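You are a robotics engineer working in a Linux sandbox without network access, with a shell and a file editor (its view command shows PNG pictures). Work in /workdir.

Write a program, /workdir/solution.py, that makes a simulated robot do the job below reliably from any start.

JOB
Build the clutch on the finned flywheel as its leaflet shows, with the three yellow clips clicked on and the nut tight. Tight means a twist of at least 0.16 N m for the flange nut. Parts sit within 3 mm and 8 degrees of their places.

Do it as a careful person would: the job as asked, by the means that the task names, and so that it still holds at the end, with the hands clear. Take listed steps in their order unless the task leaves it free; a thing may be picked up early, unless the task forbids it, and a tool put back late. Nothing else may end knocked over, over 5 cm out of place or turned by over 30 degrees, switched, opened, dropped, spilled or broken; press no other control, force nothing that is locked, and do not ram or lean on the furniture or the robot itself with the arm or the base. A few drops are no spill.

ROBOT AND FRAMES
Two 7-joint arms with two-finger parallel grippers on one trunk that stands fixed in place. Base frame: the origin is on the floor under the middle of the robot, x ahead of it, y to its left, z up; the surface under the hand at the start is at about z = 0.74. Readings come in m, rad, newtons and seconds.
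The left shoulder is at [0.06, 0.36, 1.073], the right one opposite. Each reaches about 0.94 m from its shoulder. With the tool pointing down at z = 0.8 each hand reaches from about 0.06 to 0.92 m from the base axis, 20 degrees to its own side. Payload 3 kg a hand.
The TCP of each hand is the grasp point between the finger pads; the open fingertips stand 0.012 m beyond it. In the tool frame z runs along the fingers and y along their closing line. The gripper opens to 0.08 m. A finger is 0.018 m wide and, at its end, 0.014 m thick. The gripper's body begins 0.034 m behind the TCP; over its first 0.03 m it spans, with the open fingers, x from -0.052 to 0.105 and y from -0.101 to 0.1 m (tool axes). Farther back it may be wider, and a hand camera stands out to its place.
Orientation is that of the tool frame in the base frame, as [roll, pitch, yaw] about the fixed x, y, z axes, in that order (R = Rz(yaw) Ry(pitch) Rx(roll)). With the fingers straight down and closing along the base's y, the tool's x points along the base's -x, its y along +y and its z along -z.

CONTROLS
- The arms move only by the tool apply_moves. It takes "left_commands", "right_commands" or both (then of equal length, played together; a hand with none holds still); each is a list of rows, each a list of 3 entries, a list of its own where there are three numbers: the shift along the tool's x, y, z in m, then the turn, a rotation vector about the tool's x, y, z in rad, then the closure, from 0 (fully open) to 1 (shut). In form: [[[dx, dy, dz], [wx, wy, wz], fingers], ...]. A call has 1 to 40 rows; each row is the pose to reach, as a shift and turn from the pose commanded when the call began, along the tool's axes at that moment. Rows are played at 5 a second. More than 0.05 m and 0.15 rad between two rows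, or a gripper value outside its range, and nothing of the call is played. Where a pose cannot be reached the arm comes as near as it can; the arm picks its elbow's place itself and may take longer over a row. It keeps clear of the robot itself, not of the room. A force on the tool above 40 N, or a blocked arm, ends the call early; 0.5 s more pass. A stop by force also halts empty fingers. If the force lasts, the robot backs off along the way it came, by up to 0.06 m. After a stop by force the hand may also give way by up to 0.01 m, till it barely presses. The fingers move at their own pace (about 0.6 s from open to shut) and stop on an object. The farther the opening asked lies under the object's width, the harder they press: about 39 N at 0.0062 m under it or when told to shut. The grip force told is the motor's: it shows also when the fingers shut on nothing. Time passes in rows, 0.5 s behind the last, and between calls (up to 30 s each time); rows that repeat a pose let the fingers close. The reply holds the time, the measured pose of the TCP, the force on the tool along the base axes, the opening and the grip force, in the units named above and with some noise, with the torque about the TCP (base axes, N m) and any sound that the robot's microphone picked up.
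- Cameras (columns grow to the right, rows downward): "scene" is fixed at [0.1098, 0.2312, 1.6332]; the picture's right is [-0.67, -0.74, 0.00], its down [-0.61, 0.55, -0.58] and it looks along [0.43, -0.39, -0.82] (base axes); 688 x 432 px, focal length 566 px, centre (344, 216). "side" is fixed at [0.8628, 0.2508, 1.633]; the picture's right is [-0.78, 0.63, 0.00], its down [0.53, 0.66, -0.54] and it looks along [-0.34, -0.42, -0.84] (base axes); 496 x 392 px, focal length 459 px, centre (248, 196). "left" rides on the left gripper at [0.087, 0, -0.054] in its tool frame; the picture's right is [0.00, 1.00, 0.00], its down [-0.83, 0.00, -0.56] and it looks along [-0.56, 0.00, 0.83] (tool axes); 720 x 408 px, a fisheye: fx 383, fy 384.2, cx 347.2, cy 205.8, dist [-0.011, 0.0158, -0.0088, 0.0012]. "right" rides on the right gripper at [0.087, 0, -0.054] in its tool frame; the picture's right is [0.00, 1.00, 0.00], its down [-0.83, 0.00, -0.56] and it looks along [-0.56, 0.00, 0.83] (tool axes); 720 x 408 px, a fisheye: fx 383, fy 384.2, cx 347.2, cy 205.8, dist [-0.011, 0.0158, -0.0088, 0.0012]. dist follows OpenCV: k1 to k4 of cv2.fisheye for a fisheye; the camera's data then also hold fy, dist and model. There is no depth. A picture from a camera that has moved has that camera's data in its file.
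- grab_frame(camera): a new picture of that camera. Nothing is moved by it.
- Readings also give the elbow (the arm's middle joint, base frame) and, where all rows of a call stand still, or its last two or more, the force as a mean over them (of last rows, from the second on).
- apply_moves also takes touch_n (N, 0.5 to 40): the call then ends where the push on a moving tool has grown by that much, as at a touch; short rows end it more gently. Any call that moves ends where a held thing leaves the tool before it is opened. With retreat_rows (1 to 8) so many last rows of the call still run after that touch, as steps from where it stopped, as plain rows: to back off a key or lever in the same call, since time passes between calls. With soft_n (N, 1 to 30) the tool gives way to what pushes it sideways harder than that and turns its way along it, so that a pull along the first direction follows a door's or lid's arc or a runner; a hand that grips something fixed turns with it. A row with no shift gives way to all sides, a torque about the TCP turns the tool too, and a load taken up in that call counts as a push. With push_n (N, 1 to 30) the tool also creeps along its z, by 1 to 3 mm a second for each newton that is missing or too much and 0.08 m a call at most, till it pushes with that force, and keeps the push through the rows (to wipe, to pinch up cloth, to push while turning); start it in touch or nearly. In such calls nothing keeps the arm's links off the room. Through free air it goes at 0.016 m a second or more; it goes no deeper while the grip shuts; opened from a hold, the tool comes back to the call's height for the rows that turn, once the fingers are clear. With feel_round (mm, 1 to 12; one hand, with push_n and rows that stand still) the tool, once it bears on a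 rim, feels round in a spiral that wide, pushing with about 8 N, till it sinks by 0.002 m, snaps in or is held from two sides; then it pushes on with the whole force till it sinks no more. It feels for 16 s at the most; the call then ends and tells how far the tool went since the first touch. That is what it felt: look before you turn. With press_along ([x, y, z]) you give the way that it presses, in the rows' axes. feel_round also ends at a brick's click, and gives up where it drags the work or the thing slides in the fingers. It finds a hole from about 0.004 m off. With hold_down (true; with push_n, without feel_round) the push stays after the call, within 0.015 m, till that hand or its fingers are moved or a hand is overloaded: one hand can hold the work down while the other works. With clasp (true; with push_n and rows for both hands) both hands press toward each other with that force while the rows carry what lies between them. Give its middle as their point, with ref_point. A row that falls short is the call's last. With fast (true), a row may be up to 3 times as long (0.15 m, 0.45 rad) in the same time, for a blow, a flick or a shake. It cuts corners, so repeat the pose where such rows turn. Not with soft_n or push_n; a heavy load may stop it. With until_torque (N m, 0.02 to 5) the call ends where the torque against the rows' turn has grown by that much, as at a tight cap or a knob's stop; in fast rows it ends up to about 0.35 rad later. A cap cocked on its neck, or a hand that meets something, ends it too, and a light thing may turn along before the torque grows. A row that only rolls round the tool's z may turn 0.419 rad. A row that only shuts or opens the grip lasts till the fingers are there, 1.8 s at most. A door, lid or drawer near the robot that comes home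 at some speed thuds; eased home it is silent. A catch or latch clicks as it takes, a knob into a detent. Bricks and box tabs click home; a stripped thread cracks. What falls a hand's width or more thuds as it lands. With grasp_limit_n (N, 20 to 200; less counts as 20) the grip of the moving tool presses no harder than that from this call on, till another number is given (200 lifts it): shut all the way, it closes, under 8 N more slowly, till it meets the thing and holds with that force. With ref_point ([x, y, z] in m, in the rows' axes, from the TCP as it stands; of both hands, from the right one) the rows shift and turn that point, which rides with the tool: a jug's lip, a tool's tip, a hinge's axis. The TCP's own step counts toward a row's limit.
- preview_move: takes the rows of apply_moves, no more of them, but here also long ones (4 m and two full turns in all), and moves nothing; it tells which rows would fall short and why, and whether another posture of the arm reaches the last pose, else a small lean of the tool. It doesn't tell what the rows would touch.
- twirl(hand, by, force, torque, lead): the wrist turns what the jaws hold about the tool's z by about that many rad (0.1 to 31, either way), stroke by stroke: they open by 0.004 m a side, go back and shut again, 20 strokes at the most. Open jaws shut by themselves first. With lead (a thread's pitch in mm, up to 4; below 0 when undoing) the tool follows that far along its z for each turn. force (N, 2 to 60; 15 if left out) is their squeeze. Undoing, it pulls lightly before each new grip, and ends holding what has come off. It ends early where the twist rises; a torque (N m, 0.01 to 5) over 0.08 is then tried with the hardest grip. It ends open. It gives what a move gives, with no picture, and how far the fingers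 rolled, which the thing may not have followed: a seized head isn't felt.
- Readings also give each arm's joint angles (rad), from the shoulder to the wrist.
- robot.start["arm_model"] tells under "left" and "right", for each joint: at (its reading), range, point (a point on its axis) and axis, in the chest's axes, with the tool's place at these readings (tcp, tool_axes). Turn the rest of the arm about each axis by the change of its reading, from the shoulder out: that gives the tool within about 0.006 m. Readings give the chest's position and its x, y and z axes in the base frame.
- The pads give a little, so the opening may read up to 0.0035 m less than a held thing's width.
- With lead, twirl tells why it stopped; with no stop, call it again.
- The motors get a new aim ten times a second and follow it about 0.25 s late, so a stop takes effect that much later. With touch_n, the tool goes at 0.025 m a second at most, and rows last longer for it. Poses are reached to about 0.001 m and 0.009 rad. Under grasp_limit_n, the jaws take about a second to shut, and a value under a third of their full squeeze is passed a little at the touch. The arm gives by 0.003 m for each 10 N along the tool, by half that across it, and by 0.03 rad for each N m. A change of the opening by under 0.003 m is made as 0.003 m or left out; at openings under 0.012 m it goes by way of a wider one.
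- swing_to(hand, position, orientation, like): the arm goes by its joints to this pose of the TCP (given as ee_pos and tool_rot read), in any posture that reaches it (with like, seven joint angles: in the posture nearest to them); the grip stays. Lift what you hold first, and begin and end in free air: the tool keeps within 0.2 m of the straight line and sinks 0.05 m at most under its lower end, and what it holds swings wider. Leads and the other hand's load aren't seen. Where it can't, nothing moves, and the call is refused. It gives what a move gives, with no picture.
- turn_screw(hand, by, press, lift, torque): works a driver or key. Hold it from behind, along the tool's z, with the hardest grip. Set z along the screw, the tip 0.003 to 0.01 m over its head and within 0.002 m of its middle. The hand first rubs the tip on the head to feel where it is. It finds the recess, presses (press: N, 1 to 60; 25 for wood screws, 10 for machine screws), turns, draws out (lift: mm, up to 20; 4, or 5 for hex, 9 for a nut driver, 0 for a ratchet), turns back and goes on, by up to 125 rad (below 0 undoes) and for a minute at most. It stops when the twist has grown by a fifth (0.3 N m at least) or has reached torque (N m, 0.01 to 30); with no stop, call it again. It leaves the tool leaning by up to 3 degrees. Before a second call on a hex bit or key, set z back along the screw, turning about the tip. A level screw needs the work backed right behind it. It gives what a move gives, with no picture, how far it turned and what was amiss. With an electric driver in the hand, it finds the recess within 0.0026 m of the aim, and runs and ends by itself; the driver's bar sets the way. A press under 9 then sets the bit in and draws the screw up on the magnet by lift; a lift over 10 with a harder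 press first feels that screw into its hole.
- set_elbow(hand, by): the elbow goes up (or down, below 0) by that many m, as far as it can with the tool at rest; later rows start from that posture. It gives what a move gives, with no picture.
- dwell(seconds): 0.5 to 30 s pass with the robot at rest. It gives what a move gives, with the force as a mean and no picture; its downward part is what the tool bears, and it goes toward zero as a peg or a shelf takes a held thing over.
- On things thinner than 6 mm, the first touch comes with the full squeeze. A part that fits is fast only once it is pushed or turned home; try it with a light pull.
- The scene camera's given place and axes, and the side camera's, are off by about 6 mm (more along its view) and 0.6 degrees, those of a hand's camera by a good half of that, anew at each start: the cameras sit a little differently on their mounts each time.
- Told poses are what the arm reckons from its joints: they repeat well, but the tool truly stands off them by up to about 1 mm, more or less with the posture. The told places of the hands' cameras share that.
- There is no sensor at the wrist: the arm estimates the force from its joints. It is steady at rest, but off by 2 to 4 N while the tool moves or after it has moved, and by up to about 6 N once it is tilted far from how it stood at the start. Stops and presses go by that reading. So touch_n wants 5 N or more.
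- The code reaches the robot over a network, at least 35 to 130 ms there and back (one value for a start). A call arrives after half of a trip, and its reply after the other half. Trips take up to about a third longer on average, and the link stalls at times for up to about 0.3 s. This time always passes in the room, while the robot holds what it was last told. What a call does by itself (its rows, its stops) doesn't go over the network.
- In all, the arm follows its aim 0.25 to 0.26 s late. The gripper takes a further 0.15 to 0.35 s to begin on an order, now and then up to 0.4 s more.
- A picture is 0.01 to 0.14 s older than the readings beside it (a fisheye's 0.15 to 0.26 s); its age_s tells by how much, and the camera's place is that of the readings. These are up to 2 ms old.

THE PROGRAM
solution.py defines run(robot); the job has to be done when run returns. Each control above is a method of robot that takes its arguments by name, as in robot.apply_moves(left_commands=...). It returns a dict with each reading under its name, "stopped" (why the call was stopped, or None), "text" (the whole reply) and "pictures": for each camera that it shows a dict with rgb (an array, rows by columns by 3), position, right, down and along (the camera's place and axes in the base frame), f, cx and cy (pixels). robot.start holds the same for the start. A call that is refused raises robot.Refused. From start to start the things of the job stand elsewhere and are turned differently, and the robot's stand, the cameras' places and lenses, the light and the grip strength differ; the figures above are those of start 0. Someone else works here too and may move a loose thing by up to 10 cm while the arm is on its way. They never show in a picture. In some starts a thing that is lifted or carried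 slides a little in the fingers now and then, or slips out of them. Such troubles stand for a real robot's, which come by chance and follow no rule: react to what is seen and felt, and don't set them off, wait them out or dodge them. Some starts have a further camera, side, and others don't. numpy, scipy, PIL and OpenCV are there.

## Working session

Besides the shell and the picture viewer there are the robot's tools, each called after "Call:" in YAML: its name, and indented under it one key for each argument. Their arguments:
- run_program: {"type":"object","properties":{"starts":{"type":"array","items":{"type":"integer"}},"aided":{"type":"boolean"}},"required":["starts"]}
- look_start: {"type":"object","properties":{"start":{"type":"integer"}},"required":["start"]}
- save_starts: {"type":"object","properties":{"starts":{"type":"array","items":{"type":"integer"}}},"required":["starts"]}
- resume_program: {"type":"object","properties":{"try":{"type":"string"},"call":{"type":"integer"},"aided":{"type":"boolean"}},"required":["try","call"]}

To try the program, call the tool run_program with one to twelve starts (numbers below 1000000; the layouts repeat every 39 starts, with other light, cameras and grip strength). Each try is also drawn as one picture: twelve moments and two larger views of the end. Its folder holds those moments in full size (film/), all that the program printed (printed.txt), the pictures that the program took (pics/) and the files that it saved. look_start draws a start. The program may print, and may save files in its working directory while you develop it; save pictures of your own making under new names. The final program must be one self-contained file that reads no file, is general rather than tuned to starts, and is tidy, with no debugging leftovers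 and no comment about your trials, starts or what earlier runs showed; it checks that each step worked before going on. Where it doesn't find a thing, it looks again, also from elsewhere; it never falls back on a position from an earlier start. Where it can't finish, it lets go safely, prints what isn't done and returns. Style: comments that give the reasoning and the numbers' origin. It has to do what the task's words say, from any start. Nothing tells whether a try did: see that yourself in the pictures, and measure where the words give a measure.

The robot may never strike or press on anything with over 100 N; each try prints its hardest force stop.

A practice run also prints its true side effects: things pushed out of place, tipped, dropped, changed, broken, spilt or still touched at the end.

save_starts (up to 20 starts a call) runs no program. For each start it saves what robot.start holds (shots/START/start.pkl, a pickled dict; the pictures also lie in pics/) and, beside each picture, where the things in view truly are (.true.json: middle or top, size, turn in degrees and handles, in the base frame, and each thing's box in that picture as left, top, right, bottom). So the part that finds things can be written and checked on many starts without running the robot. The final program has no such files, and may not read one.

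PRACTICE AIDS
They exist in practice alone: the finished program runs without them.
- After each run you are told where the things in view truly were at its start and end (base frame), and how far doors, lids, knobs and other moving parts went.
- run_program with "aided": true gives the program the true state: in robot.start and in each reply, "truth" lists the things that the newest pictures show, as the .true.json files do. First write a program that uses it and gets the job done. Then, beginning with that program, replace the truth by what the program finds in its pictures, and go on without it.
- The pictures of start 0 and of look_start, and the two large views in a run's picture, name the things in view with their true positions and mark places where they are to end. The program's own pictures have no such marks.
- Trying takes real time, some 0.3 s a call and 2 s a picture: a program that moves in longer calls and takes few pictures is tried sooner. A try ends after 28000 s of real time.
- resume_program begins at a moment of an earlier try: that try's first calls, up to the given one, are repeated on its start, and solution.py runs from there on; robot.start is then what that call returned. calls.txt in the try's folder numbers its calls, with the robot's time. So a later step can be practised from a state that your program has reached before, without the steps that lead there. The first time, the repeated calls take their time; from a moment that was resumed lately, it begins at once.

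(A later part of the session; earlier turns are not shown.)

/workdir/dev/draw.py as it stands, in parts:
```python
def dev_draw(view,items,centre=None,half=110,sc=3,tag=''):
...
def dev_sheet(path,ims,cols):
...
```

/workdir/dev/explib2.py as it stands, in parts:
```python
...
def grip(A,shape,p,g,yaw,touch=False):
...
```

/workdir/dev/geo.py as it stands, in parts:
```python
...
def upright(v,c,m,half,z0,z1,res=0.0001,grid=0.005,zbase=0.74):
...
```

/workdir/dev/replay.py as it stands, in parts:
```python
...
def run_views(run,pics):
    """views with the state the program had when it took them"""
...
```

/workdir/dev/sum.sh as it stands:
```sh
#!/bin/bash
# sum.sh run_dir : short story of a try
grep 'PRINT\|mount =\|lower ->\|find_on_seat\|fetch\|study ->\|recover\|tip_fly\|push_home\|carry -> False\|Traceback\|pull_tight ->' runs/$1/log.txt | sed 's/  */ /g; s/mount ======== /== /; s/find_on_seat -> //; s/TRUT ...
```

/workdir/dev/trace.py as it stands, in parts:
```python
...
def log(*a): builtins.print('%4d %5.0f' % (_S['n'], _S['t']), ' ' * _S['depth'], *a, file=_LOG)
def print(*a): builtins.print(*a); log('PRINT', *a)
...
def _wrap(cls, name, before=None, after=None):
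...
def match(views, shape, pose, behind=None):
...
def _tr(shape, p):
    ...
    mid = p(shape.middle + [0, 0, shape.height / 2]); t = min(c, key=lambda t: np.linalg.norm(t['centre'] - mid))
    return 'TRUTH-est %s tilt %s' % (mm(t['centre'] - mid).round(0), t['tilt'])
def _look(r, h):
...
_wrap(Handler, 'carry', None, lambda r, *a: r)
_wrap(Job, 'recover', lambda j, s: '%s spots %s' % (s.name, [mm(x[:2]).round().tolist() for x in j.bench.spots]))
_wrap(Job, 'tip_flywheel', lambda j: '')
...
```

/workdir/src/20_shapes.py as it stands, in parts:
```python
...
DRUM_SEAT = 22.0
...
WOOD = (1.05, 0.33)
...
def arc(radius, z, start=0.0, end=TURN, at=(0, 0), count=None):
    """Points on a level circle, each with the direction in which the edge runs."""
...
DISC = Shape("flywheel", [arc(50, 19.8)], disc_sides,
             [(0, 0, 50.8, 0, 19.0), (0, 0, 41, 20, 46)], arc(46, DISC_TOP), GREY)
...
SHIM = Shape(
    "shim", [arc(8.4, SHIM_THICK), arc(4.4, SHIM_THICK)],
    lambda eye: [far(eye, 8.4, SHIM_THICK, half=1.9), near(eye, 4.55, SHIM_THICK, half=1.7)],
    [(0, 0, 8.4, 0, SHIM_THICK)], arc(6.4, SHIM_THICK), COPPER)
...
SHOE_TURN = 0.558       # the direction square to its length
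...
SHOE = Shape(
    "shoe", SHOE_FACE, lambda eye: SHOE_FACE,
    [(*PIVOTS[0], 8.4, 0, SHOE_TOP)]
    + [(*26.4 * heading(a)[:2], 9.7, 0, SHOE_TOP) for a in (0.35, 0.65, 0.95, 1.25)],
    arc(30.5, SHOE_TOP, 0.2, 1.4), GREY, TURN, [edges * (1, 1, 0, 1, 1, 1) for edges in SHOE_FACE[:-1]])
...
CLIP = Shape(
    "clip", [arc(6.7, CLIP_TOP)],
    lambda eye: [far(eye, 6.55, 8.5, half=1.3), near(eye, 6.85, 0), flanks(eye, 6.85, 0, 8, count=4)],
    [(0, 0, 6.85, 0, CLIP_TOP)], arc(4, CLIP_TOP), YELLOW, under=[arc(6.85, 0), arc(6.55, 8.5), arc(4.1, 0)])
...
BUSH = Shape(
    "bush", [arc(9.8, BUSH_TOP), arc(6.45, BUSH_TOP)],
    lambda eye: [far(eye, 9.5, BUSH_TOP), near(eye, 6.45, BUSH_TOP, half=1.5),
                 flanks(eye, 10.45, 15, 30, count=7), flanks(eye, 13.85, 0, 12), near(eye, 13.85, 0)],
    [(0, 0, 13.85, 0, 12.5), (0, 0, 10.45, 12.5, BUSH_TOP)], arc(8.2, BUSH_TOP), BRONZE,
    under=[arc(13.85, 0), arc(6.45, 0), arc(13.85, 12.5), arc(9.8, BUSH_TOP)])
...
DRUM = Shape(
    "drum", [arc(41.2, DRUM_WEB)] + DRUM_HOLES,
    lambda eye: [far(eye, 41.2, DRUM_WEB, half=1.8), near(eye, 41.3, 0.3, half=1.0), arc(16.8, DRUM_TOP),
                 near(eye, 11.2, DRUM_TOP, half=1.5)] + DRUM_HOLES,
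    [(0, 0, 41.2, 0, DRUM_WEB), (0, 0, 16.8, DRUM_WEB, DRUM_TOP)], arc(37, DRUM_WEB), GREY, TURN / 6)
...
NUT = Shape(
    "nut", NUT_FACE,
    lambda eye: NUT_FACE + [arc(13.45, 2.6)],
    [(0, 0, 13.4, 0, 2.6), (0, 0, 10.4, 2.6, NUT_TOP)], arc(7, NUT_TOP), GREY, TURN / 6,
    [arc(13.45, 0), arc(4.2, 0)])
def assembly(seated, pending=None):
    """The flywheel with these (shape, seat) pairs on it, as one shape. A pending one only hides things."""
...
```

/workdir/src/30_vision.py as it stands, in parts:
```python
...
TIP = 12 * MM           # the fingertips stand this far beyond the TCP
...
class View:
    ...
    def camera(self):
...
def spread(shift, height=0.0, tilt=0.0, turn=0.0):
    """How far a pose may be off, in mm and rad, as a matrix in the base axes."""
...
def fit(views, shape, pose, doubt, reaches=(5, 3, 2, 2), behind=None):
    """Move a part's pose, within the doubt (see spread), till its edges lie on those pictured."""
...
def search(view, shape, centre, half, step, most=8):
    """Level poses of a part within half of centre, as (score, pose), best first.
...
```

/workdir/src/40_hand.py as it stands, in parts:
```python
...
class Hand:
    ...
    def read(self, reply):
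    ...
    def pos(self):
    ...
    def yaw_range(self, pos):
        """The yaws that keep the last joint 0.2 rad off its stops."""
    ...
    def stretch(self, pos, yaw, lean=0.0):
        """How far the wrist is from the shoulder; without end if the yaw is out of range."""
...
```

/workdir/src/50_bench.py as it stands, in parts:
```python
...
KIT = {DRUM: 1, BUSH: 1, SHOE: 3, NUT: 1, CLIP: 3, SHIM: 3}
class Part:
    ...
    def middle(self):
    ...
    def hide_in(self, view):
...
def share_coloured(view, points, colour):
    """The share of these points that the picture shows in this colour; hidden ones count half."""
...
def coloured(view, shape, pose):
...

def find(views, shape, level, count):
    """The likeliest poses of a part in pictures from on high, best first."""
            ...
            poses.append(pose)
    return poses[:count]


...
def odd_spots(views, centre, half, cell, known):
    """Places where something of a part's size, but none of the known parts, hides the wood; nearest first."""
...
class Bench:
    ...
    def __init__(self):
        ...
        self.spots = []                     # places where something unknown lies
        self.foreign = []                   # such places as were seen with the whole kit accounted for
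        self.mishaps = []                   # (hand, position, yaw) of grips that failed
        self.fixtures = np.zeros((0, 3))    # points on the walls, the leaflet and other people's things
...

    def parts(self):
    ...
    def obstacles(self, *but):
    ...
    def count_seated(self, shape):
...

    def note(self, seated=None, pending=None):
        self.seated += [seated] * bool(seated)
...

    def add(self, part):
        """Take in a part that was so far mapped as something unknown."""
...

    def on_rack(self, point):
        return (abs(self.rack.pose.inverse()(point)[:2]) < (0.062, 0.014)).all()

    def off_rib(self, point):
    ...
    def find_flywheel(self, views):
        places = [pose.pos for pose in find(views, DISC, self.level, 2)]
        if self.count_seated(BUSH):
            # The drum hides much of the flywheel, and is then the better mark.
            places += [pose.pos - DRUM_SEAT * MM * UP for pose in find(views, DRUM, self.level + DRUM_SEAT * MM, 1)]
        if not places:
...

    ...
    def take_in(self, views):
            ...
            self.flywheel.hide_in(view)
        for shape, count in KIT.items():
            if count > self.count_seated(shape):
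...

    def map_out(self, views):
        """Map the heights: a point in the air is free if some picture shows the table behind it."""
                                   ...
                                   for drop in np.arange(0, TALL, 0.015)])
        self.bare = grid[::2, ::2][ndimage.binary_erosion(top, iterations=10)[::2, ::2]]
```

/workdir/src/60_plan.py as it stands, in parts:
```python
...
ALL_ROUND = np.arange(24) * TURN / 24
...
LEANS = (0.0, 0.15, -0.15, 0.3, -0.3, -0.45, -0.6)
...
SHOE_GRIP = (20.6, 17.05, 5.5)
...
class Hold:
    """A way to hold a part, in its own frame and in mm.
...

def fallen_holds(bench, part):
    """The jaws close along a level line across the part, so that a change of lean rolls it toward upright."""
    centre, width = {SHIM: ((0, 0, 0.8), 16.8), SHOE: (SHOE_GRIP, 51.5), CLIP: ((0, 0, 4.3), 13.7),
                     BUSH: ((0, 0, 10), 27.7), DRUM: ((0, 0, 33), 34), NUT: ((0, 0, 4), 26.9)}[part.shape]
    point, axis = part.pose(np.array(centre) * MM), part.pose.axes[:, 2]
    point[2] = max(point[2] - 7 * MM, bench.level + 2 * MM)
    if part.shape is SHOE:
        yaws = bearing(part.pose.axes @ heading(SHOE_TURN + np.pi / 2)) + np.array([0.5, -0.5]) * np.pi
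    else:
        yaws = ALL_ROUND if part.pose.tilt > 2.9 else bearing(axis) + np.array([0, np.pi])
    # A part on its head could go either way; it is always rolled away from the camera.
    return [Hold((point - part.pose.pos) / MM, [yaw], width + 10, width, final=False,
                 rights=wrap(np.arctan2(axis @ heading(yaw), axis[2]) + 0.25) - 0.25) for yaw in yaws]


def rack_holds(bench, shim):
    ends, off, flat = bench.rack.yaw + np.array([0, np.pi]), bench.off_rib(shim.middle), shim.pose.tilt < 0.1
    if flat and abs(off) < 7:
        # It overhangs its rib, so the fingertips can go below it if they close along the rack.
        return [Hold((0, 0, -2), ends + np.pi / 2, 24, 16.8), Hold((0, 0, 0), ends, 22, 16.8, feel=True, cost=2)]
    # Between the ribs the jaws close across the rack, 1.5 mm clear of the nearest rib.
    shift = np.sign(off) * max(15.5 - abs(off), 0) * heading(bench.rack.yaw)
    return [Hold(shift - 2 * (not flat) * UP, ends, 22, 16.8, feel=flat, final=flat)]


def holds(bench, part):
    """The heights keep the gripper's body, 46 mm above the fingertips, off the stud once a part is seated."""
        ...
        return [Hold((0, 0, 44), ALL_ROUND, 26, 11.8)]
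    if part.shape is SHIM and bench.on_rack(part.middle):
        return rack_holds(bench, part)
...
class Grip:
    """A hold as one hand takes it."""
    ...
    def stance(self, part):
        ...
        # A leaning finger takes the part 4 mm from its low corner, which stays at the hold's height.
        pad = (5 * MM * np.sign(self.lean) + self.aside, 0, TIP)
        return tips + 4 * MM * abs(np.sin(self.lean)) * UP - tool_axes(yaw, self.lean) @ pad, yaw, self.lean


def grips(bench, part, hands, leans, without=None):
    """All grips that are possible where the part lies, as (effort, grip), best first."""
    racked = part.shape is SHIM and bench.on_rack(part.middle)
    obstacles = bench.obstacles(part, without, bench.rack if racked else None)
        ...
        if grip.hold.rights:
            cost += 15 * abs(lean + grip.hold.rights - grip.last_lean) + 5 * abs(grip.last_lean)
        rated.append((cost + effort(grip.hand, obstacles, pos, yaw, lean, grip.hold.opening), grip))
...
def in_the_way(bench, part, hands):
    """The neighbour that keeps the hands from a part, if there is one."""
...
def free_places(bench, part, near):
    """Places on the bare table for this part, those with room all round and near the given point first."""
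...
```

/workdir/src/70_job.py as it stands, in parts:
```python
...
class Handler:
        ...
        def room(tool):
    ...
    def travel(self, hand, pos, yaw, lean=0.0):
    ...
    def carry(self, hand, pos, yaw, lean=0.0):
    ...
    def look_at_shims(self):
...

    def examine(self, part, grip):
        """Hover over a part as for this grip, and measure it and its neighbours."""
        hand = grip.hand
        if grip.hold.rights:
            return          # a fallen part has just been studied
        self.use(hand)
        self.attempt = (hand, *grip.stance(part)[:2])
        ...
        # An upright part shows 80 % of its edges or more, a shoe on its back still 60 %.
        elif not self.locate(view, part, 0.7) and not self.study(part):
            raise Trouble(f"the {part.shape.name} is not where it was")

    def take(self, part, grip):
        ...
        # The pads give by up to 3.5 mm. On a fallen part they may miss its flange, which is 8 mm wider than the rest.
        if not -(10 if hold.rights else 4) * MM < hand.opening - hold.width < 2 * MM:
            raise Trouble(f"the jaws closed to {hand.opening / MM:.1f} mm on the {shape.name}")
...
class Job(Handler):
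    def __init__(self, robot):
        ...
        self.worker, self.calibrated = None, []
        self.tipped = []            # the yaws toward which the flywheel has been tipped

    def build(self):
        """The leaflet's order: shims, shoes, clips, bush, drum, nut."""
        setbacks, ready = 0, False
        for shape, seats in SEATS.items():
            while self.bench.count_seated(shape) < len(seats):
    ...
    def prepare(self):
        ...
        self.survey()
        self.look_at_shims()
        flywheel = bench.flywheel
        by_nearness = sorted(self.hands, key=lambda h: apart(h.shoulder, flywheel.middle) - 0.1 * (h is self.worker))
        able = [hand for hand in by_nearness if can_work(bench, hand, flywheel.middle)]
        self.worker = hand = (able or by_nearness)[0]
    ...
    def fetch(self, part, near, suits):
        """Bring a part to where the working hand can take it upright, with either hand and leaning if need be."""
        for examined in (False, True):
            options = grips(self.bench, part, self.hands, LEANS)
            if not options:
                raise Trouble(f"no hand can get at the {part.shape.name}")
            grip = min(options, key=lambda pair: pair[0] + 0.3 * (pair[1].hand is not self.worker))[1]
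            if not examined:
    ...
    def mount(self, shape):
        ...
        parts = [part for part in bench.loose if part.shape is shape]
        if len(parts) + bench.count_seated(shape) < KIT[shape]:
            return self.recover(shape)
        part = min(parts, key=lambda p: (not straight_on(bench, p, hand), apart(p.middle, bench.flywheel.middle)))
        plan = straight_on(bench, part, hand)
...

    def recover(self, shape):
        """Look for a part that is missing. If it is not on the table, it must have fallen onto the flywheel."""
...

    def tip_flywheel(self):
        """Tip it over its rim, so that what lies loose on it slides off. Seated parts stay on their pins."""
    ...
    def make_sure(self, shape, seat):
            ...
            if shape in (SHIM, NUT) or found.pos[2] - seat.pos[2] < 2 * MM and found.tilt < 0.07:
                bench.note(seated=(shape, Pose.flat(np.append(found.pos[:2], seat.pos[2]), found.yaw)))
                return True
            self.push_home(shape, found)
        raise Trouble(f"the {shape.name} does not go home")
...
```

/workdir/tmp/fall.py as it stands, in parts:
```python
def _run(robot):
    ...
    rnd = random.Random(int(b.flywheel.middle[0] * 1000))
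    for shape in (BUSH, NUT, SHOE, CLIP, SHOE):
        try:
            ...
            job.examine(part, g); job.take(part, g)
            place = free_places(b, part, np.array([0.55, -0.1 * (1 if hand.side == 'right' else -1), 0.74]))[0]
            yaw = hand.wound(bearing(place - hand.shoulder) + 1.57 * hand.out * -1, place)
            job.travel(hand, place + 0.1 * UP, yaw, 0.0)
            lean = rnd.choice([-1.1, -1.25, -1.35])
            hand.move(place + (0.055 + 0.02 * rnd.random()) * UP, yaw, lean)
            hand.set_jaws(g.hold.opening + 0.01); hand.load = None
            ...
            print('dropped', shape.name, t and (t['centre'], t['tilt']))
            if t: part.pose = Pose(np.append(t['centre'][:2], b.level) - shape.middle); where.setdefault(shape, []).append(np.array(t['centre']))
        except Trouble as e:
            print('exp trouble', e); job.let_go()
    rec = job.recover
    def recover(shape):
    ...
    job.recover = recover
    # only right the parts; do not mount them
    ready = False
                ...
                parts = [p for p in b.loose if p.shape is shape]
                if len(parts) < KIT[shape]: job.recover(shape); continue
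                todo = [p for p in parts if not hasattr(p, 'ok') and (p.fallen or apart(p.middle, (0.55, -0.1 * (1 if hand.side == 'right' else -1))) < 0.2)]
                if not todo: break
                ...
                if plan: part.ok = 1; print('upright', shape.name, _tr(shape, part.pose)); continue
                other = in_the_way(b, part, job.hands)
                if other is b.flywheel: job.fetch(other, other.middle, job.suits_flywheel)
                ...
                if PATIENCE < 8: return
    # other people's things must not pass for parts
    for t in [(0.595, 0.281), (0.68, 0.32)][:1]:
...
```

View /workdir/tmp/o.png

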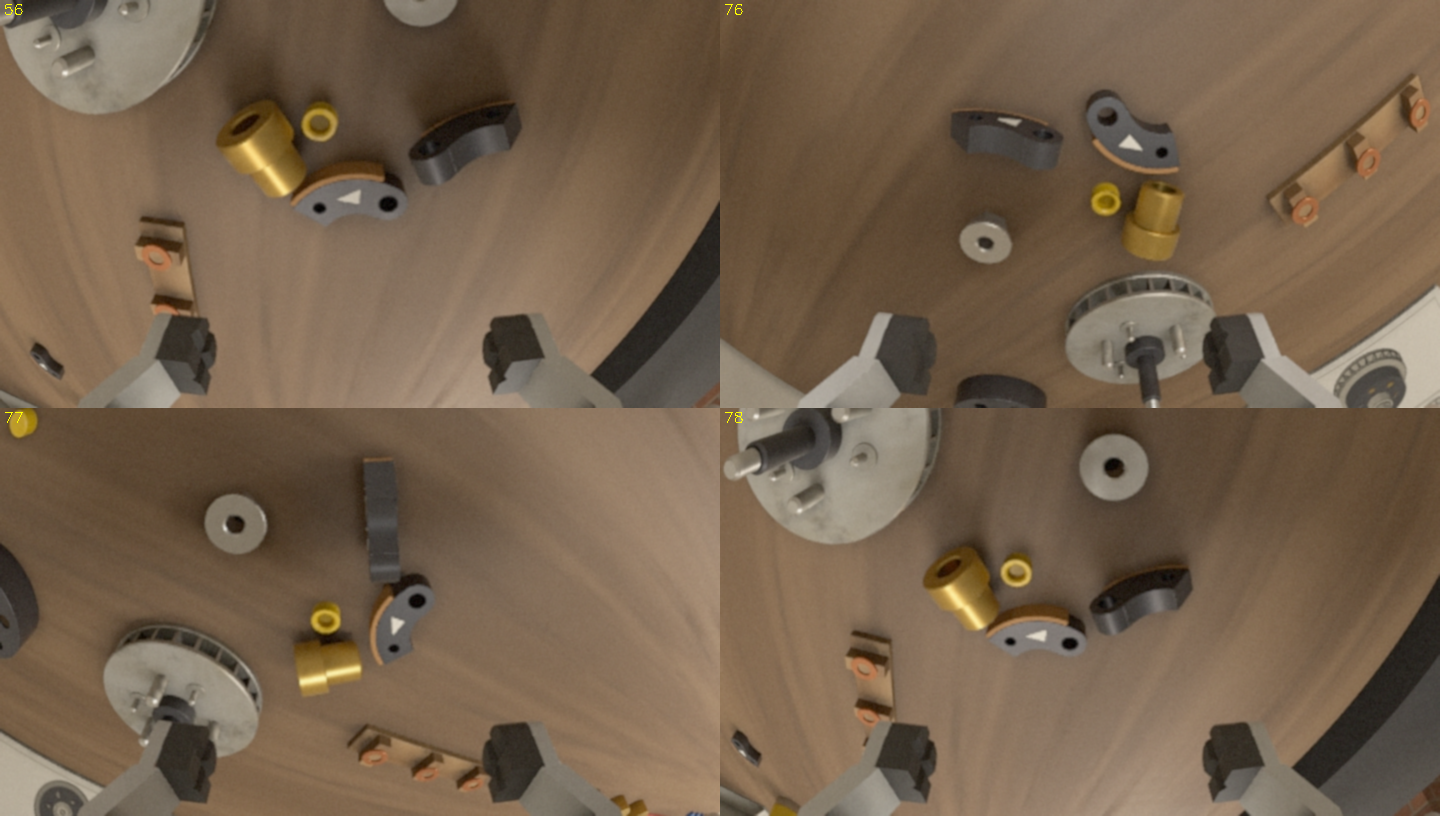

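```bash
cd /workdir && f() { grep 'PRINT\|recover\|study ->\|any_way\|take \|put_down\|locate -> False\|tip_fly\|fetch\| load ' runs/$1/log.txt | sed 's/  */ /g; s/TRUTH-est /T/' | awk '/dropped shoe/{n++} n>=2' | cut -c1-135; }; f 037_start46 | tail -n +71 | grep -v "upright clip" | head -40; cat > tmp/c3.py <<'EOF'
exec(open('/workdir/dev/replay.py').read())
import re
L=open('runs/037_start44/log.txt').read().split('\n')
i=[k for k,l in enumerate(L) if 'survey ->' in l][1]
pics=[int(m.group(1)) for l in L[:i] if (m:=re.search(r'look -> pic (\d+)',l))][-12:]
vs=run_views('runs/037_start44',pics); ims=[]
for v in vs:
    for score,pose in search(v,SHOE,np.array([0.85,-0.01,0.74]),0.02,MM,1):
        pose=fit([v],SHOE,pose,spread(2,turn=0.05),(3,2,2))
        around = arc(SHOE.radius / MM + 8, 0)[:, :3] + pose(SHOE.middle)
        print(v.name,pose(SHOE.middle),round(score,2),round(match([v],SHOE,pose),2),coloured(v,SHOE,pose),round(share_coloured(v,around,WOOD),2))
        if score*match([v],SHOE,pose)>0.25: ims.append(dev_draw(v,[(SHOE,pose)],pose(SHOE.middle),60,2,v.name))
dev_sheet('tmp/o.png',ims,4)
EOF
python3 tmp/c3.py
```

```text
 624 831 PRINT Setback the clip is not where it was
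 683 899 locate -> False clip [437.7 -69. -0.5] y0.0 t0.00 m0.43 
 693 910 any_way [437.8 -67.2] [438.2 -71.4 5.8] y7.6 t1.52 merit 0.83 m0.83
 693 910 study -> True [438.2 -71.4 5.8] y7.6 t1.52 m0.83 
 693 910 fetch clip
 693 910 PRINT Setback no hand can get at the clip
 743 970 recover bush spots [[522.0, -76.0], [522.0, -16.0]]
 753 983 any_way [523. -77.1] [522.5 -76.5 31. ] y-116.0 t3.12 merit 0.84 m0.84
 753 983 any_way [516.9 -29.1] [517.8 -19.7 1. ] y-70.7 t0.50 merit 0.00 m0.31
 753 983 study -> True [522.5 -76.5 31. ] y-116.0 t3.12 m0.00 
 753 983 fetch bush
 753 983 take bush [522.5 -76.5 31. ] y-116.0 t3.12 right yaw -0.79 lean 0.40 feel 0
 764 1003 load bush [-0.3 -0.1 -4.5] shift [ 0.8 -0.3 -2. ] tilt 3.13 m0.80 
 764 1003 put_down bush
 773 1026 locate -> False bush [710. -50. -0.5] y0.0 t0.00 m0.33 
 783 1038 any_way [719. -59.6] [709.7 -46.6 13. ] y-150.3 t1.58 merit 0.72 m0.72
 783 1038 study -> True [709.7 -46.6 13. ] y-150.3 t1.58 m0.72 
 783 1038 fetch bush
 783 1038 take bush [709.7 -46.6 13. ] y-150.3 t1.58 right yaw 2.10 lean -0.30 feel 0
 794 1052 load bush [-12.6 0. 3. ] shift [ 0.1 0.1 -0.1] tilt 1.59 m0.84 
 794 1052 put_down bush
 802 1064 locate -> False bush [680. -30. -0.5] y0.0 t0.00 m0.12 
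 812 1076 any_way [705. -45.] [692.1 -36.7 16. ] y-143.0 t1.78 merit 0.78 m0.78
 812 1076 study -> True [692.1 -36.7 16. ] y-143.0 t1.78 m0.78 
 812 1076 fetch bush
 812 1076 take bush [692.1 -36.7 16. ] y-143.0 t1.78 right yaw 2.53 lean 0.40 feel 0
 823 1091 load bush [-7.4 0. 8.9] shift [-0.2 0.1 0.5] tilt 1.76 m0.71 
 823 1091 put_down bush
 833 1110 PRINT upright bush 
 833 1110 recover nut spots [[522.0, -16.0]]
 843 1122 any_way [520. -17.8] [518.6 -18.9 12.9] y-152.0 t3.13 merit 0.74 m0.74
 843 1122 any_way [523.4 -29.5] [519.5 -20. 8.9] y179.0 t2.12 merit 0.40 m0.40
 843 1122 study -> True [518.6 -18.9 12.9] y-152.0 t3.13 m0.40 
 843 1122 fetch nut
 843 1122 take nut [518.6 -18.9 12.9] y-152.0 t3.13 right yaw -0.26 lean 0.40 feel 0
 854 1143 load nut [ 1.3 -0. 2.3] shift [-0.5 -0. -0.9] tilt 3.13 m0.85 T[-1. 1. 0.] tilt 180
 854 1143 put_down nut
 863 1163 locate -> False nut [480. 0. -0.5] y9.5 t0.00 m0.23 T[ 6. -3. 4.] tilt 109
 874 1179 any_way [484.8 -0.6] [483. 3.3 14. ] y-168.7 t1.89 merit 0.74 m0.74
 874 1179 study -> True [483. 3.3 14. ] y-168.7 t1.89 m0.74 T[ 0. -0. -1.] tilt 109
39 [ 0.8695 -0.0039  0.74  ] 0.46 0.71 True 0.0
41 [ 0.8502 -0.0102  0.74  ] 0.58 0.71 True 0.27
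42 [ 0.8648 -0.0268  0.74  ] 0.51 0.4 True 0.02
44 [ 0.8478 -0.0021  0.74  ] 0.44 0.65 True 0.3
45 [ 0.8469 -0.0152  0.74  ] 0.52 0.78 True 0.32
46 [ 0.8442 -0.0163  0.74  ] 0.44 0.57 True 0.33
47 [ 0.8637 -0.0198  0.74  ] 0.45 0.35 True 0.0
48 [ 0.8468 -0.0306  0.74  ] 0.56 0.59 True 0.32
49 [0.8564 0.0067 0.74  ] 0.53 0.63 True 0.17
50 [0.8599 0.0057 0.74  ] 0.47 0.66 True 0.05
```

View /workdir/tmp/o.png

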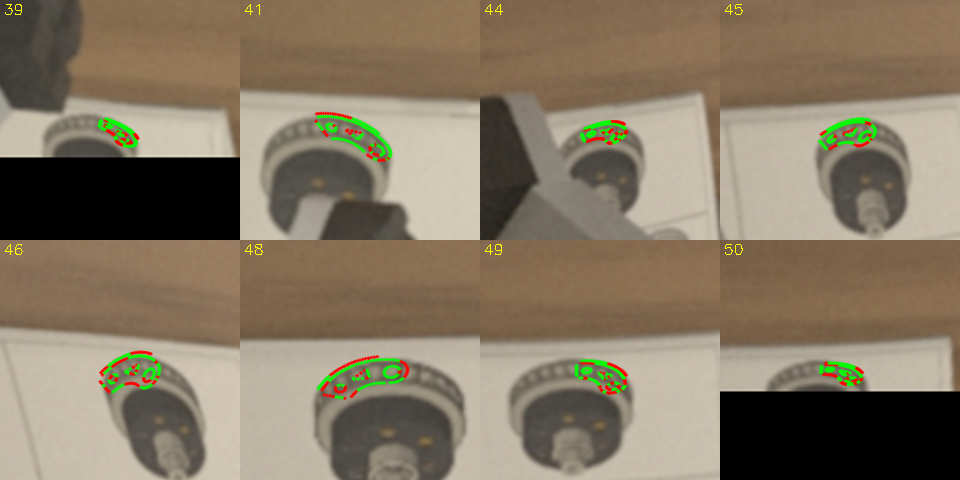

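```bash
cd /workdir && cat > dev/offline.py <<'EOF'
exec(open('/workdir/dev/replay.py').read())
class _R:
    Refused=RuntimeError
    def __init__(s): s.start=pickle.load(open('/workdir/shots/0/start.pkl','rb'))
def job_at(run,pic):
    v=run_views('runs/'+run,[pic])[0]; d=v.d; job=Job(_R()); b=job.bench
    b.level=d['level']; b.seated=v.seated; b.flywheel=Part(assembly(b.seated),v.fw); b.loose=v.loose; b.rack=v.rack
    z=np.load('runs/%s/map.npz'%run); b.fixtures,b.bare=z['fixtures'],z['bare']; job.worker=job.hands[d['side']=='right']
    return job,v
def pic_at(run,call):
    return min(d['pic'] for d in map(json.loads,open('runs/%s/views.jsonl'%run)) if d['call']>=call)
EOF
cat > tmp/c4.py <<'EOF'
exec(open('/workdir/dev/offline.py').read())
run='037_start46'; job,v=job_at(run,pic_at(run,695)); b=job.bench
part=min(b.loose,key=lambda p:apart(p.middle,(0.438,-0.07))); print(part.shape.name,part.pose.pos,part.pose.axes[:,2])
obs=b.obstacles(part)
for hold in holds(b,part):
  for hand in job.hands:
    for lean in (0.4,0.3,0,-0.3,-0.6):
        g=Grip(hand,hold,hold.turns[0],lean,0); pos,yaw,_=g.stance(part)
        print(hand.side,round(yaw,2),lean,pos,round(hand.stretch(pos,yaw,lean),3),round(hand.room(obs,Pose(pos,tool_axes(yaw,lean)),hold.opening)*1000,1),np.round(hand.yaw_range(pos),2))
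print(b.fixtures[np.linalg.norm((b.fixtures-part.middle)[:,:2],axis=1)<0.07])
EOF
python3 tmp/c4.py 2>&1 | head -40
```

```text
clip [ 0.4382 -0.0714  0.7458] [-0.0254  0.9982  0.0537]
left -4.69 0.4 [ 0.4381 -0.0672  0.7561] inf 0.0 [-4.29  1.03]
left -4.69 0.3 [ 0.438  -0.0659  0.7556] inf 0.0 [-4.29  1.03]
left -4.69 0 [ 0.4381 -0.0671  0.7535] inf 0.0 [-4.29  1.03]
left -4.69 -0.3 [ 0.4381 -0.0684  0.7556] inf 2.7 [-4.3   1.03]
left -4.69 -0.6 [ 0.438  -0.0645  0.7565] inf 0.0 [-4.29  1.03]
right 1.6 0.4 [ 0.4381 -0.0672  0.7561] 0.374 0.0 [-1.22  4.11]
right 1.6 0.3 [ 0.438  -0.0659  0.7556] 0.38 0.0 [-1.22  4.11]
right 1.6 0 [ 0.4381 -0.0671  0.7535] 0.405 0.0 [-1.22  4.11]
right 1.6 -0.3 [ 0.4381 -0.0684  0.7556] 0.441 2.7 [-1.22  4.1 ]
right 1.6 -0.6 [ 0.438  -0.0645  0.7565] 0.49 0.0 [-1.21  4.11]
left -1.55 0.4 [ 0.4381 -0.0671  0.7561] 0.45 2.3 [-4.29  1.03]
left -1.55 0.3 [ 0.4381 -0.0684  0.7556] 0.459 2.7 [-4.3   1.03]
left -1.55 0 [ 0.4381 -0.0671  0.7535] 0.495 0.0 [-4.29  1.03]
left -1.55 -0.3 [ 0.438  -0.0659  0.7556] 0.541 0.0 [-4.29  1.03]
left -1.55 -0.6 [ 0.4381 -0.0698  0.7565] 0.599 0.0 [-4.3   1.03]
right -1.55 0.4 [ 0.4381 -0.0671  0.7561] inf 2.3 [-1.22  4.11]
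right -1.55 0.3 [ 0.4381 -0.0684  0.7556] inf 2.7 [-1.22  4.1 ]
right -1.55 0 [ 0.4381 -0.0671  0.7535] inf 0.0 [-1.22  4.11]
right -1.55 -0.3 [ 0.438  -0.0659  0.7556] inf 0.0 [-1.22  4.11]
right -1.55 -0.6 [ 0.4381 -0.0698  0.7565] inf 0.0 [-1.22  4.1 ]
[]
```

```bash
cd /workdir && cat >> tmp/c4.py <<'EOF'
print([(p.shape.name,np.round(p.middle[:2]*1000)) for p in b.loose])
EOF
python3 tmp/c4.py 2>&1 | tail -1
```

```text
[('drum', array([ 690., -358.])), ('shoe', array([ 502., -211.])), ('shoe', array([ 743., -189.])), ('shoe', array([ 458., -141.])), ('clip', array([ 629., -238.])), ('clip', array([ 550., -278.])), ('clip', array([438., -71.])), ('shim', array([595.,  85.])), ('shim', array([595.,  39.])), ('shim', array([601.,   8.]))]
```

```bash
cd /workdir && python3 - <<'EOF'
def sub(path, old, new, count=1):
    s = open(path).read()
    assert s.count(old) >= 1, (path, old[:60])
    open(path, 'w').write(s.replace(old, new, count))
p='src/50_bench.py'
sub(p,'''        self.foreign = []                   # such places as were seen with the whole kit accounted for
''','''        self.ghosts = []                    # (shape, place) where a closer look showed no such part
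        self.top = None                     # the table top, less what stands on it and is not of the kit
''')
sub(p,'def find(views, shape, level, count):', 'def find(views, shape, level):')
sub(p,'    return poses[:count]\n', '    return poses\n')
sub(p,'find(views, DISC, self.level, 2)]', 'find(views, DISC, self.level) if self.on_top(pose.pos)][:2]')
sub(p,'find(views, DRUM, self.level + DRUM_SEAT * MM, 1)]', 'find(views, DRUM, self.level + DRUM_SEAT * MM)[:1]]')
s=open(p).read()
a=s.index('        for shape, count in KIT.items():'); b=s.index('    def map_out(')
s=s[:a]+'''        for shape in filter(self.missing, KIT):
            # A shim lies up to 15 mm above the table; it is sought at a height in between.
            for pose in find(views, shape, self.level + 11 * MM * (shape is SHIM)):
                part = Part(shape, pose)
                ghost = any(s is shape and apart(place, part.middle) < 0.008 for s, place in self.ghosts)
                if self.missing(shape) and self.on_top(part.middle) and not ghost:
                    self.loose.append(part)
                    for view in views:
                        part.hide_in(view)
        spots = odd_spots(views, np.array([0.65, -0.08, self.level]), 0.42, 2.5 * MM, self.parts())
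        self.spots = list(filter(self.on_top, spots))
        self.map_out(views)

'''+s[b:]
s=s.replace('''    def note(self, seated''','''    def missing(self, shape):
        return self.count_seated(shape) + sum(part.shape is shape for part in self.loose) < KIT[shape]

    def on_top(self, point):
        return self.top is None or self.top.query(point[:2])[0] < 6 * MM

    def note(self, seated''')
s=s.replace('''        self.bare = grid[::2, ::2][ndimage.binary_erosion(top, iterations=10)[::2, ::2]]''','''        self.bare = grid[::2, ::2][ndimage.binary_erosion(top, iterations=10)[::2, ::2]]
        if self.top is None and not any(map(self.missing, KIT)):
            self.top = spatial.KDTree(grid[top][:, :2])''')
open(p,'w').write(s)

p='src/60_plan.py'
s=open(p).read()
a=s.index('def fallen_holds'); b=s.index('def rack_holds')
s=s[:a]+'''def fallen_holds(bench, part):
    """The jaws close along a level line across the part, so that a change of lean rolls it toward upright."""
    shape, axis = part.shape, part.pose.axes[:, 2]
    centre, width = {SHIM: ((0, 0, 0.8), 16.8), SHOE: (SHOE_GRIP, 51.5), CLIP: ((0, 0, 4.3), 13.7),
                     BUSH: ((0, 0, 10), 27.7), DRUM: ((0, 0, 33), 34), NUT: ((0, 0, 4), 26.9)}[shape]

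    def point(centre):
        there = part.pose(np.array(centre) * MM)
        return (np.append(there[:2], max(there[2] - 7 * MM, bench.level + 1.5 * MM)) - part.pose.pos) / MM

    if shape is SHOE:
        yaws = bearing(part.pose.axes @ heading(SHOE_TURN + np.pi / 2)) + np.array([0.5, -0.5]) * np.pi
    else:
        yaws = ALL_ROUND if part.pose.tilt > 2.9 else bearing(axis) + np.array([0, np.pi])
    # A part on its head is always rolled away from the camera. The last quarter of the way it falls by itself.
    ways = [Hold(point(centre), [yaw], width + 10, width, final=False,
                 rights=0.72 * (wrap(np.arctan2(axis @ heading(yaw), axis[2]) + 0.25) - 0.25)) for yaw in yaws]
    if abs(axis[2]) < 0.4:
        # Failing that, it is held by its faces and moved to where there is more room.
        length = shape.height / MM
        ways.append(Hold(point(shape.middle / MM + length / 2 * UP), bearing(axis) + np.array([0.5, -0.5]) * np.pi,
                         length + 14, length, final=False, cost=25))
    return ways


'''+s[b:]
s=s.replace('''        pad = (5 * MM * np.sign(self.lean) + self.aside, 0, TIP)
        return tips + 4 * MM * abs(np.sin(self.lean)) * UP - tool_axes(yaw, self.lean) @ pad, yaw, self.lean
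''','''        # A part that is to be rolled is taken nearer the middle, as the other corner will be the low one.
        inset = (8 if self.hold.rights else 4) * MM
        pad = ((9 * MM - inset) * np.sign(self.lean) + self.aside, 0, TIP)
        return tips + inset * abs(np.sin(self.lean)) * UP - tool_axes(yaw, self.lean) @ pad, yaw, self.lean
''')
s=s.replace("cost += 15 * abs(lean + grip.hold.rights - grip.last_lean) + 5 * abs(grip.last_lean)","cost += 25 * abs(lean + grip.hold.rights - grip.last_lean) + 5 * abs(grip.last_lean)")
open(p,'w').write(s)

p='src/70_job.py'
sub(p,'''        if grip.hold.rights:
            return          # a fallen part has just been studied
''','''        if part.fallen and not self.bench.racked(part):
            return          # it has just been studied
''')
sub(p,'''and not self.study(part):
            raise Trouble(f"the {part.shape.name} is not where it was")''','''and not self.study(part):
            self.bench.ghosts.append((part.shape, part.middle))
            raise Trouble(f"the {part.shape.name} is not where it was")''')
sub(p,'''        if not -(10 if hold.rights else 4) * MM < hand.opening - hold.width < 2 * MM:''','''        if not max(hold.width - (10 if part.fallen else 4) * MM, hold.width / 2) < hand.opening < hold.width + 3 * MM:''')
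sub(p,'''    def examine(self, part, grip):''','''    def find_fallen(self):
        """Study the places where something unknown lies, for as long as a part is missing."""
        bench = self.bench
        for shape in KIT:
            for spot in sorted(bench.spots, key=lambda spot: apart(spot, self.last_held))[:3]:
                part = Part(shape, Pose(spot - shape.middle))
                if bench.missing(shape) and self.study(part):
                    bench.add(part)

    def examine(self, part, grip):''')
sub(p,'''        self.look_at_shims()
        flywheel = bench.flywheel
''','''        self.look_at_shims()
        self.find_fallen()
        flywheel = bench.flywheel
''')
sub(p,'''        if len(parts) + bench.count_seated(shape) < KIT[shape]:
            return self.recover(shape)
''','''        if bench.missing(shape):
            self.tip_flywheel()         # it may have fallen onto that
            raise Trouble(f"a {shape.name} was not to be seen on the table")
''')
s=open(p).read()
a=s.index('    def recover(self'); b=s.index('    def tip_flywheel(')
s=s[:a]+s[b:]
s=s.replace('''        setbacks, ready = 0, False
''','''        setbacks, ready = 0, False
''')
s=s.replace('''        for examined in (False, True):
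            options = grips(self.bench, part, self.hands, LEANS)
            if not options:
                raise Trouble(f"no hand can get at the {part.shape.name}")
''','''        self.fetches += 1
        if self.fetches % 12 == 0:
            raise Trouble("moving parts about does not help")
        for examined in (False, True):
            options = grips(self.bench, part, self.hands, LEANS)
            if not options:
                raise Trouble(f"no hand can get at the {part.shape.name}")
''')
s=s.replace('''        self.tipped = []  ''','''        self.fetches = 0            # how often a part was moved since the last one was seated
        self.tipped = []  ''')
s=s.replace('''seat.pos[2]), found.yaw)))
''','''seat.pos[2]), found.yaw)))
                self.fetches = 0
''')
open(p,'w').write(s)
sub('src/50_bench.py','''    def on_rack(self, point):
        return (abs(self.rack.pose.inverse()(point)[:2]) < (0.062, 0.014)).all()
''','''    def racked(self, part):
        return part.shape is SHIM and (abs(self.rack.pose.inverse()(part.middle)[:2]) < (0.062, 0.014)).all()
''')
sub('src/60_plan.py','if part.shape is SHIM and bench.on_rack(part.middle):','if bench.racked(part):')
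sub('src/60_plan.py','racked = part.shape is SHIM and bench.on_rack(part.middle)','racked = bench.racked(part)')
t = open('dev/trace.py').read()
t = t.replace("_wrap(Job, 'recover', lambda j, s: '%s spots %s' % (s.name, [mm", "_wrap(Handler, 'find_fallen', lambda j: 'spots %s' % ([mm")
open('dev/trace.py', 'w').write(t)
t = open('tmp/fall.py').read()
a=t.index("    rec = job.recover"); b=t.index("    # only right")
t=t[:a]+t[b:]
t=t.replace("if len(parts) < KIT[shape]: job.recover(shape); continue","if len(parts) < KIT[shape]: print('MISSING', shape.name)")
t=t.replace("for shape in (BUSH, NUT, SHOE, CLIP, SHOE):","for n, shape in enumerate((BUSH, CLIP, rnd.choice([NUT, SHOE]), CLIP)):")
t=t.replace("place = free_places(b, part, np.array([0.55, -0.1 * (1 if hand.side == 'right' else -1), 0.74]))[0]","place = free_places(b, part, np.array([0.45 + 0.2 * (n % 2), (-0.25 + 0.25 * (n // 2)) * (1 if hand.side == 'right' else -1), 0.74]))[0]")
t=t.replace("if t: part.pose = Pose(np.append(t['centre'][:2], b.level) - shape.middle); where.setdefault(shape, []).append(np.array(t['centre']))","part.pose = Pose(place - shape.middle); where.setdefault(shape, []).append(place)")
t=t.replace("(p.fallen or apart(p.middle, (0.55, -0.1 * (1 if hand.side == 'right' else -1))) < 0.2)]","(p.fallen or hasattr(p, 'moved') or any(apart(p.middle, w) < 0.07 for w in where.get(shape, [])))]")
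t=t.replace("other = in_the_way(b, part, job.hands)","other = in_the_way(b, part, job.hands); part.moved = 1; job.fetches = 0")
t=t.replace("job.travel(hand, place + 0.1 * UP, yaw, 0.0)","job.carry(hand, place + 0.06 * UP, yaw, 0.0) or job.travel(hand, place + 0.1 * UP, yaw, 0.0)")
t=t.replace("(0.055 + 0.02 * rnd.random())","(0.045 + 0.01 * rnd.random())").replace("[-1.1, -1.25, -1.35]","[-1.05, -1.15]")
t=t[:t.index("    # other people's")]
open('tmp/fall.py','w').write(t)
EOF
grep -n "on_rack" src/*.py; sed -i 's/\\|recover//' dev/sum.sh; dev/build.sh dev/trace.py tmp/fall.py
```

```text
(no output)
```

Call:
run_program:
  starts: [44,41]
  aided: true

```text
start 44: the program ran to its end; ended at 945 s after 622 calls; force stops 0; side effects: none; picture: runs/038_start44/film.png
truly, at the start (base frame, m): finned flywheel middle [0.611, -0.134, 0.776], turned 2.0 degrees; copper shim middle [0.595, 0.086, 0.756], turned -90.0 degrees; clutch shoe middle [0.492, 0.102, 0.746], turned -123.0 degrees; copper shim middle [0.597, 0.041, 0.756], turned -84.0 degrees; clutch shoe middle [0.457, -0.094, 0.746], turned -85.0 degrees; copper shim middle [0.595, -0.006, 0.756], turned -90.0 degrees; clutch shoe middle [0.772, 0.186, 0.746], turned -19.0 degrees; bronze bush middle [0.729, 0.01, 0.756], turned -130.0 degrees; clutch drum middle [0.617, -0.292, 0.76], turned -80.0 degrees; pivot clip middle [0.493, -0.274, 0.744], turned 78.0 degrees; pivot clip middle [0.727, -0.112, 0.744], turned 171.0 degrees; pivot clip middle [0.727, -0.401, 0.744], turned 5.0 degrees; flange nut middle [0.683, -0.041, 0.747], turned 100.0 degrees; valve cap middle [0.595, 0.281, 0.751], turned -90.0 degrees; inlet strainer middle [0.68, 0.32, 0.766], turned -90.0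 degrees; valve cap middle [0.595, 0.353, 0.751], turned -90.0 degrees
truly, at the end (base frame, m): finned flywheel middle [0.611, -0.134, 0.776], turned 2.0 degrees; copper shim middle [0.595, 0.086, 0.756], turned -90.0 degrees; clutch shoe middle [0.499, -0.177, 0.746], turned -106.0 degrees; copper shim middle [0.597, 0.041, 0.756], turned -84.0 degrees; clutch shoe middle [0.457, -0.094, 0.746], turned -85.0 degrees; copper shim middle [0.595, -0.006, 0.756], turned -90.0 degrees; clutch shoe middle [0.772, 0.186, 0.746], turned -19.0 degrees; bronze bush middle [0.46, -0.002, 0.756], turned 112.0 degrees; clutch drum middle [0.617, -0.292, 0.76], turned -80.0 degrees; pivot clip middle [0.493, -0.274, 0.744], turned 78.0 degrees; pivot clip middle [0.753, -0.026, 0.744], turned 169.0 degrees; pivot clip middle [0.525, -0.07, 0.747], turned -28.0 degrees; flange nut middle [0.683, -0.041, 0.747], turned 100.0 degrees; valve cap middle [0.595, 0.281, 0.751], turned -90.0 degrees; valve cap middle [0.595, 0.353, 0.751], turned -90.0 degrees; valve cap middle [0.595, 0.425, 0.751], turned -90.0 degrees
dropped bush ([0.43, -0.246, 0.753], 101)
exp trouble the clip is not where it was
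dropped shoe ([0.506, 0.006, 0.754], 90)
dropped clip ([0.657, 0.075, 0.745], 180)
upright shoe TRUTH-est [-0.  1.  0.] tilt 0
upright bush TRUTH-est [-0. -0. -0.] tilt 0

start 41: the program ran to its end; ended at 1059 s after 659 calls; force stops 1, the hardest at 59 N; side effects: none; picture: runs/038_start41/film.png
truly, at the start (base frame, m): finned flywheel middle [0.468, -0.159, 0.776], turned 91.0 degrees; copper shim middle [0.595, 0.086, 0.756], turned -90.0 degrees; clutch shoe middle [0.701, -0.121, 0.746], turned -144.0 degrees; copper shim middle [0.595, 0.04, 0.756], turned -90.0 degrees; clutch shoe middle [0.71, 0.044, 0.746], turned 3.0 degrees; copper shim middle [0.595, -0.006, 0.756], turned -90.0 degrees; clutch shoe middle [0.503, 0.004, 0.746], turned 69.0 degrees; bronze bush middle [0.732, -0.302, 0.756], turned 49.0 degrees; clutch drum middle [0.619, -0.305, 0.76], turned 158.0 degrees; pivot clip middle [0.777, -0.02, 0.744], turned -159.0 degrees; pivot clip middle [0.55, -0.48, 0.744], turned -125.0 degrees; pivot clip middle [0.64, -0.048, 0.744], turned 156.0 degrees; flange nut middle [0.617, -0.148, 0.747], turned 117.0 degrees; valve cap middle [0.595, 0.281, 0.751], turned -90.0 degrees; inlet strainer middle [0.68, 0.32, 0.766], turned -90.0 degrees; air chamber middle [0.76, 0.32, 0.777], turned -90.0 degrees
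truly, at the end (base frame, m): finned flywheel middle [0.476, -0.17, 0.776], turned 88.0 degrees; copper shim middle [0.595, 0.086, 0.756], turned -90.0 degrees; clutch shoe middle [0.701, -0.121, 0.746], turned -144.0 degrees; copper shim middle [0.595, 0.04, 0.756], turned -90.0 degrees; clutch shoe middle [0.71, 0.044, 0.746], turned 3.0 degrees; copper shim middle [0.595, -0.006, 0.756], turned -90.0 degrees; clutch shoe middle [0.503, 0.004, 0.746], turned 69.0 degrees; bronze bush middle [0.449, -0.267, 0.753], turned 1.0 degrees; clutch drum middle [0.619, -0.305, 0.76], turned 158.0 degrees; pivot clip middle [0.441, -0.06, 0.745], turned -106.0 degrees; pivot clip middle [0.52, -0.069, 0.744], turned -95.0 degrees; pivot clip middle [0.64, -0.048, 0.744], turned 156.0 degrees; flange nut middle [0.578, -0.127, 0.747], turned -161.0 degrees; clutch leaflet middle [0.925, -0.101, 0.873], turned -91.0 degrees
dropped bush ([0.449, -0.267, 0.753], 101)
exp trouble the right hand did not get where it was sent
dropped nut ([0.411, 0.013, 0.747], 180)
dropped clip ([0.64, -0.048, 0.744], 0)
MISSING bush
upright nut TRUTH-est [-0. -1. -0.] tilt 0
```

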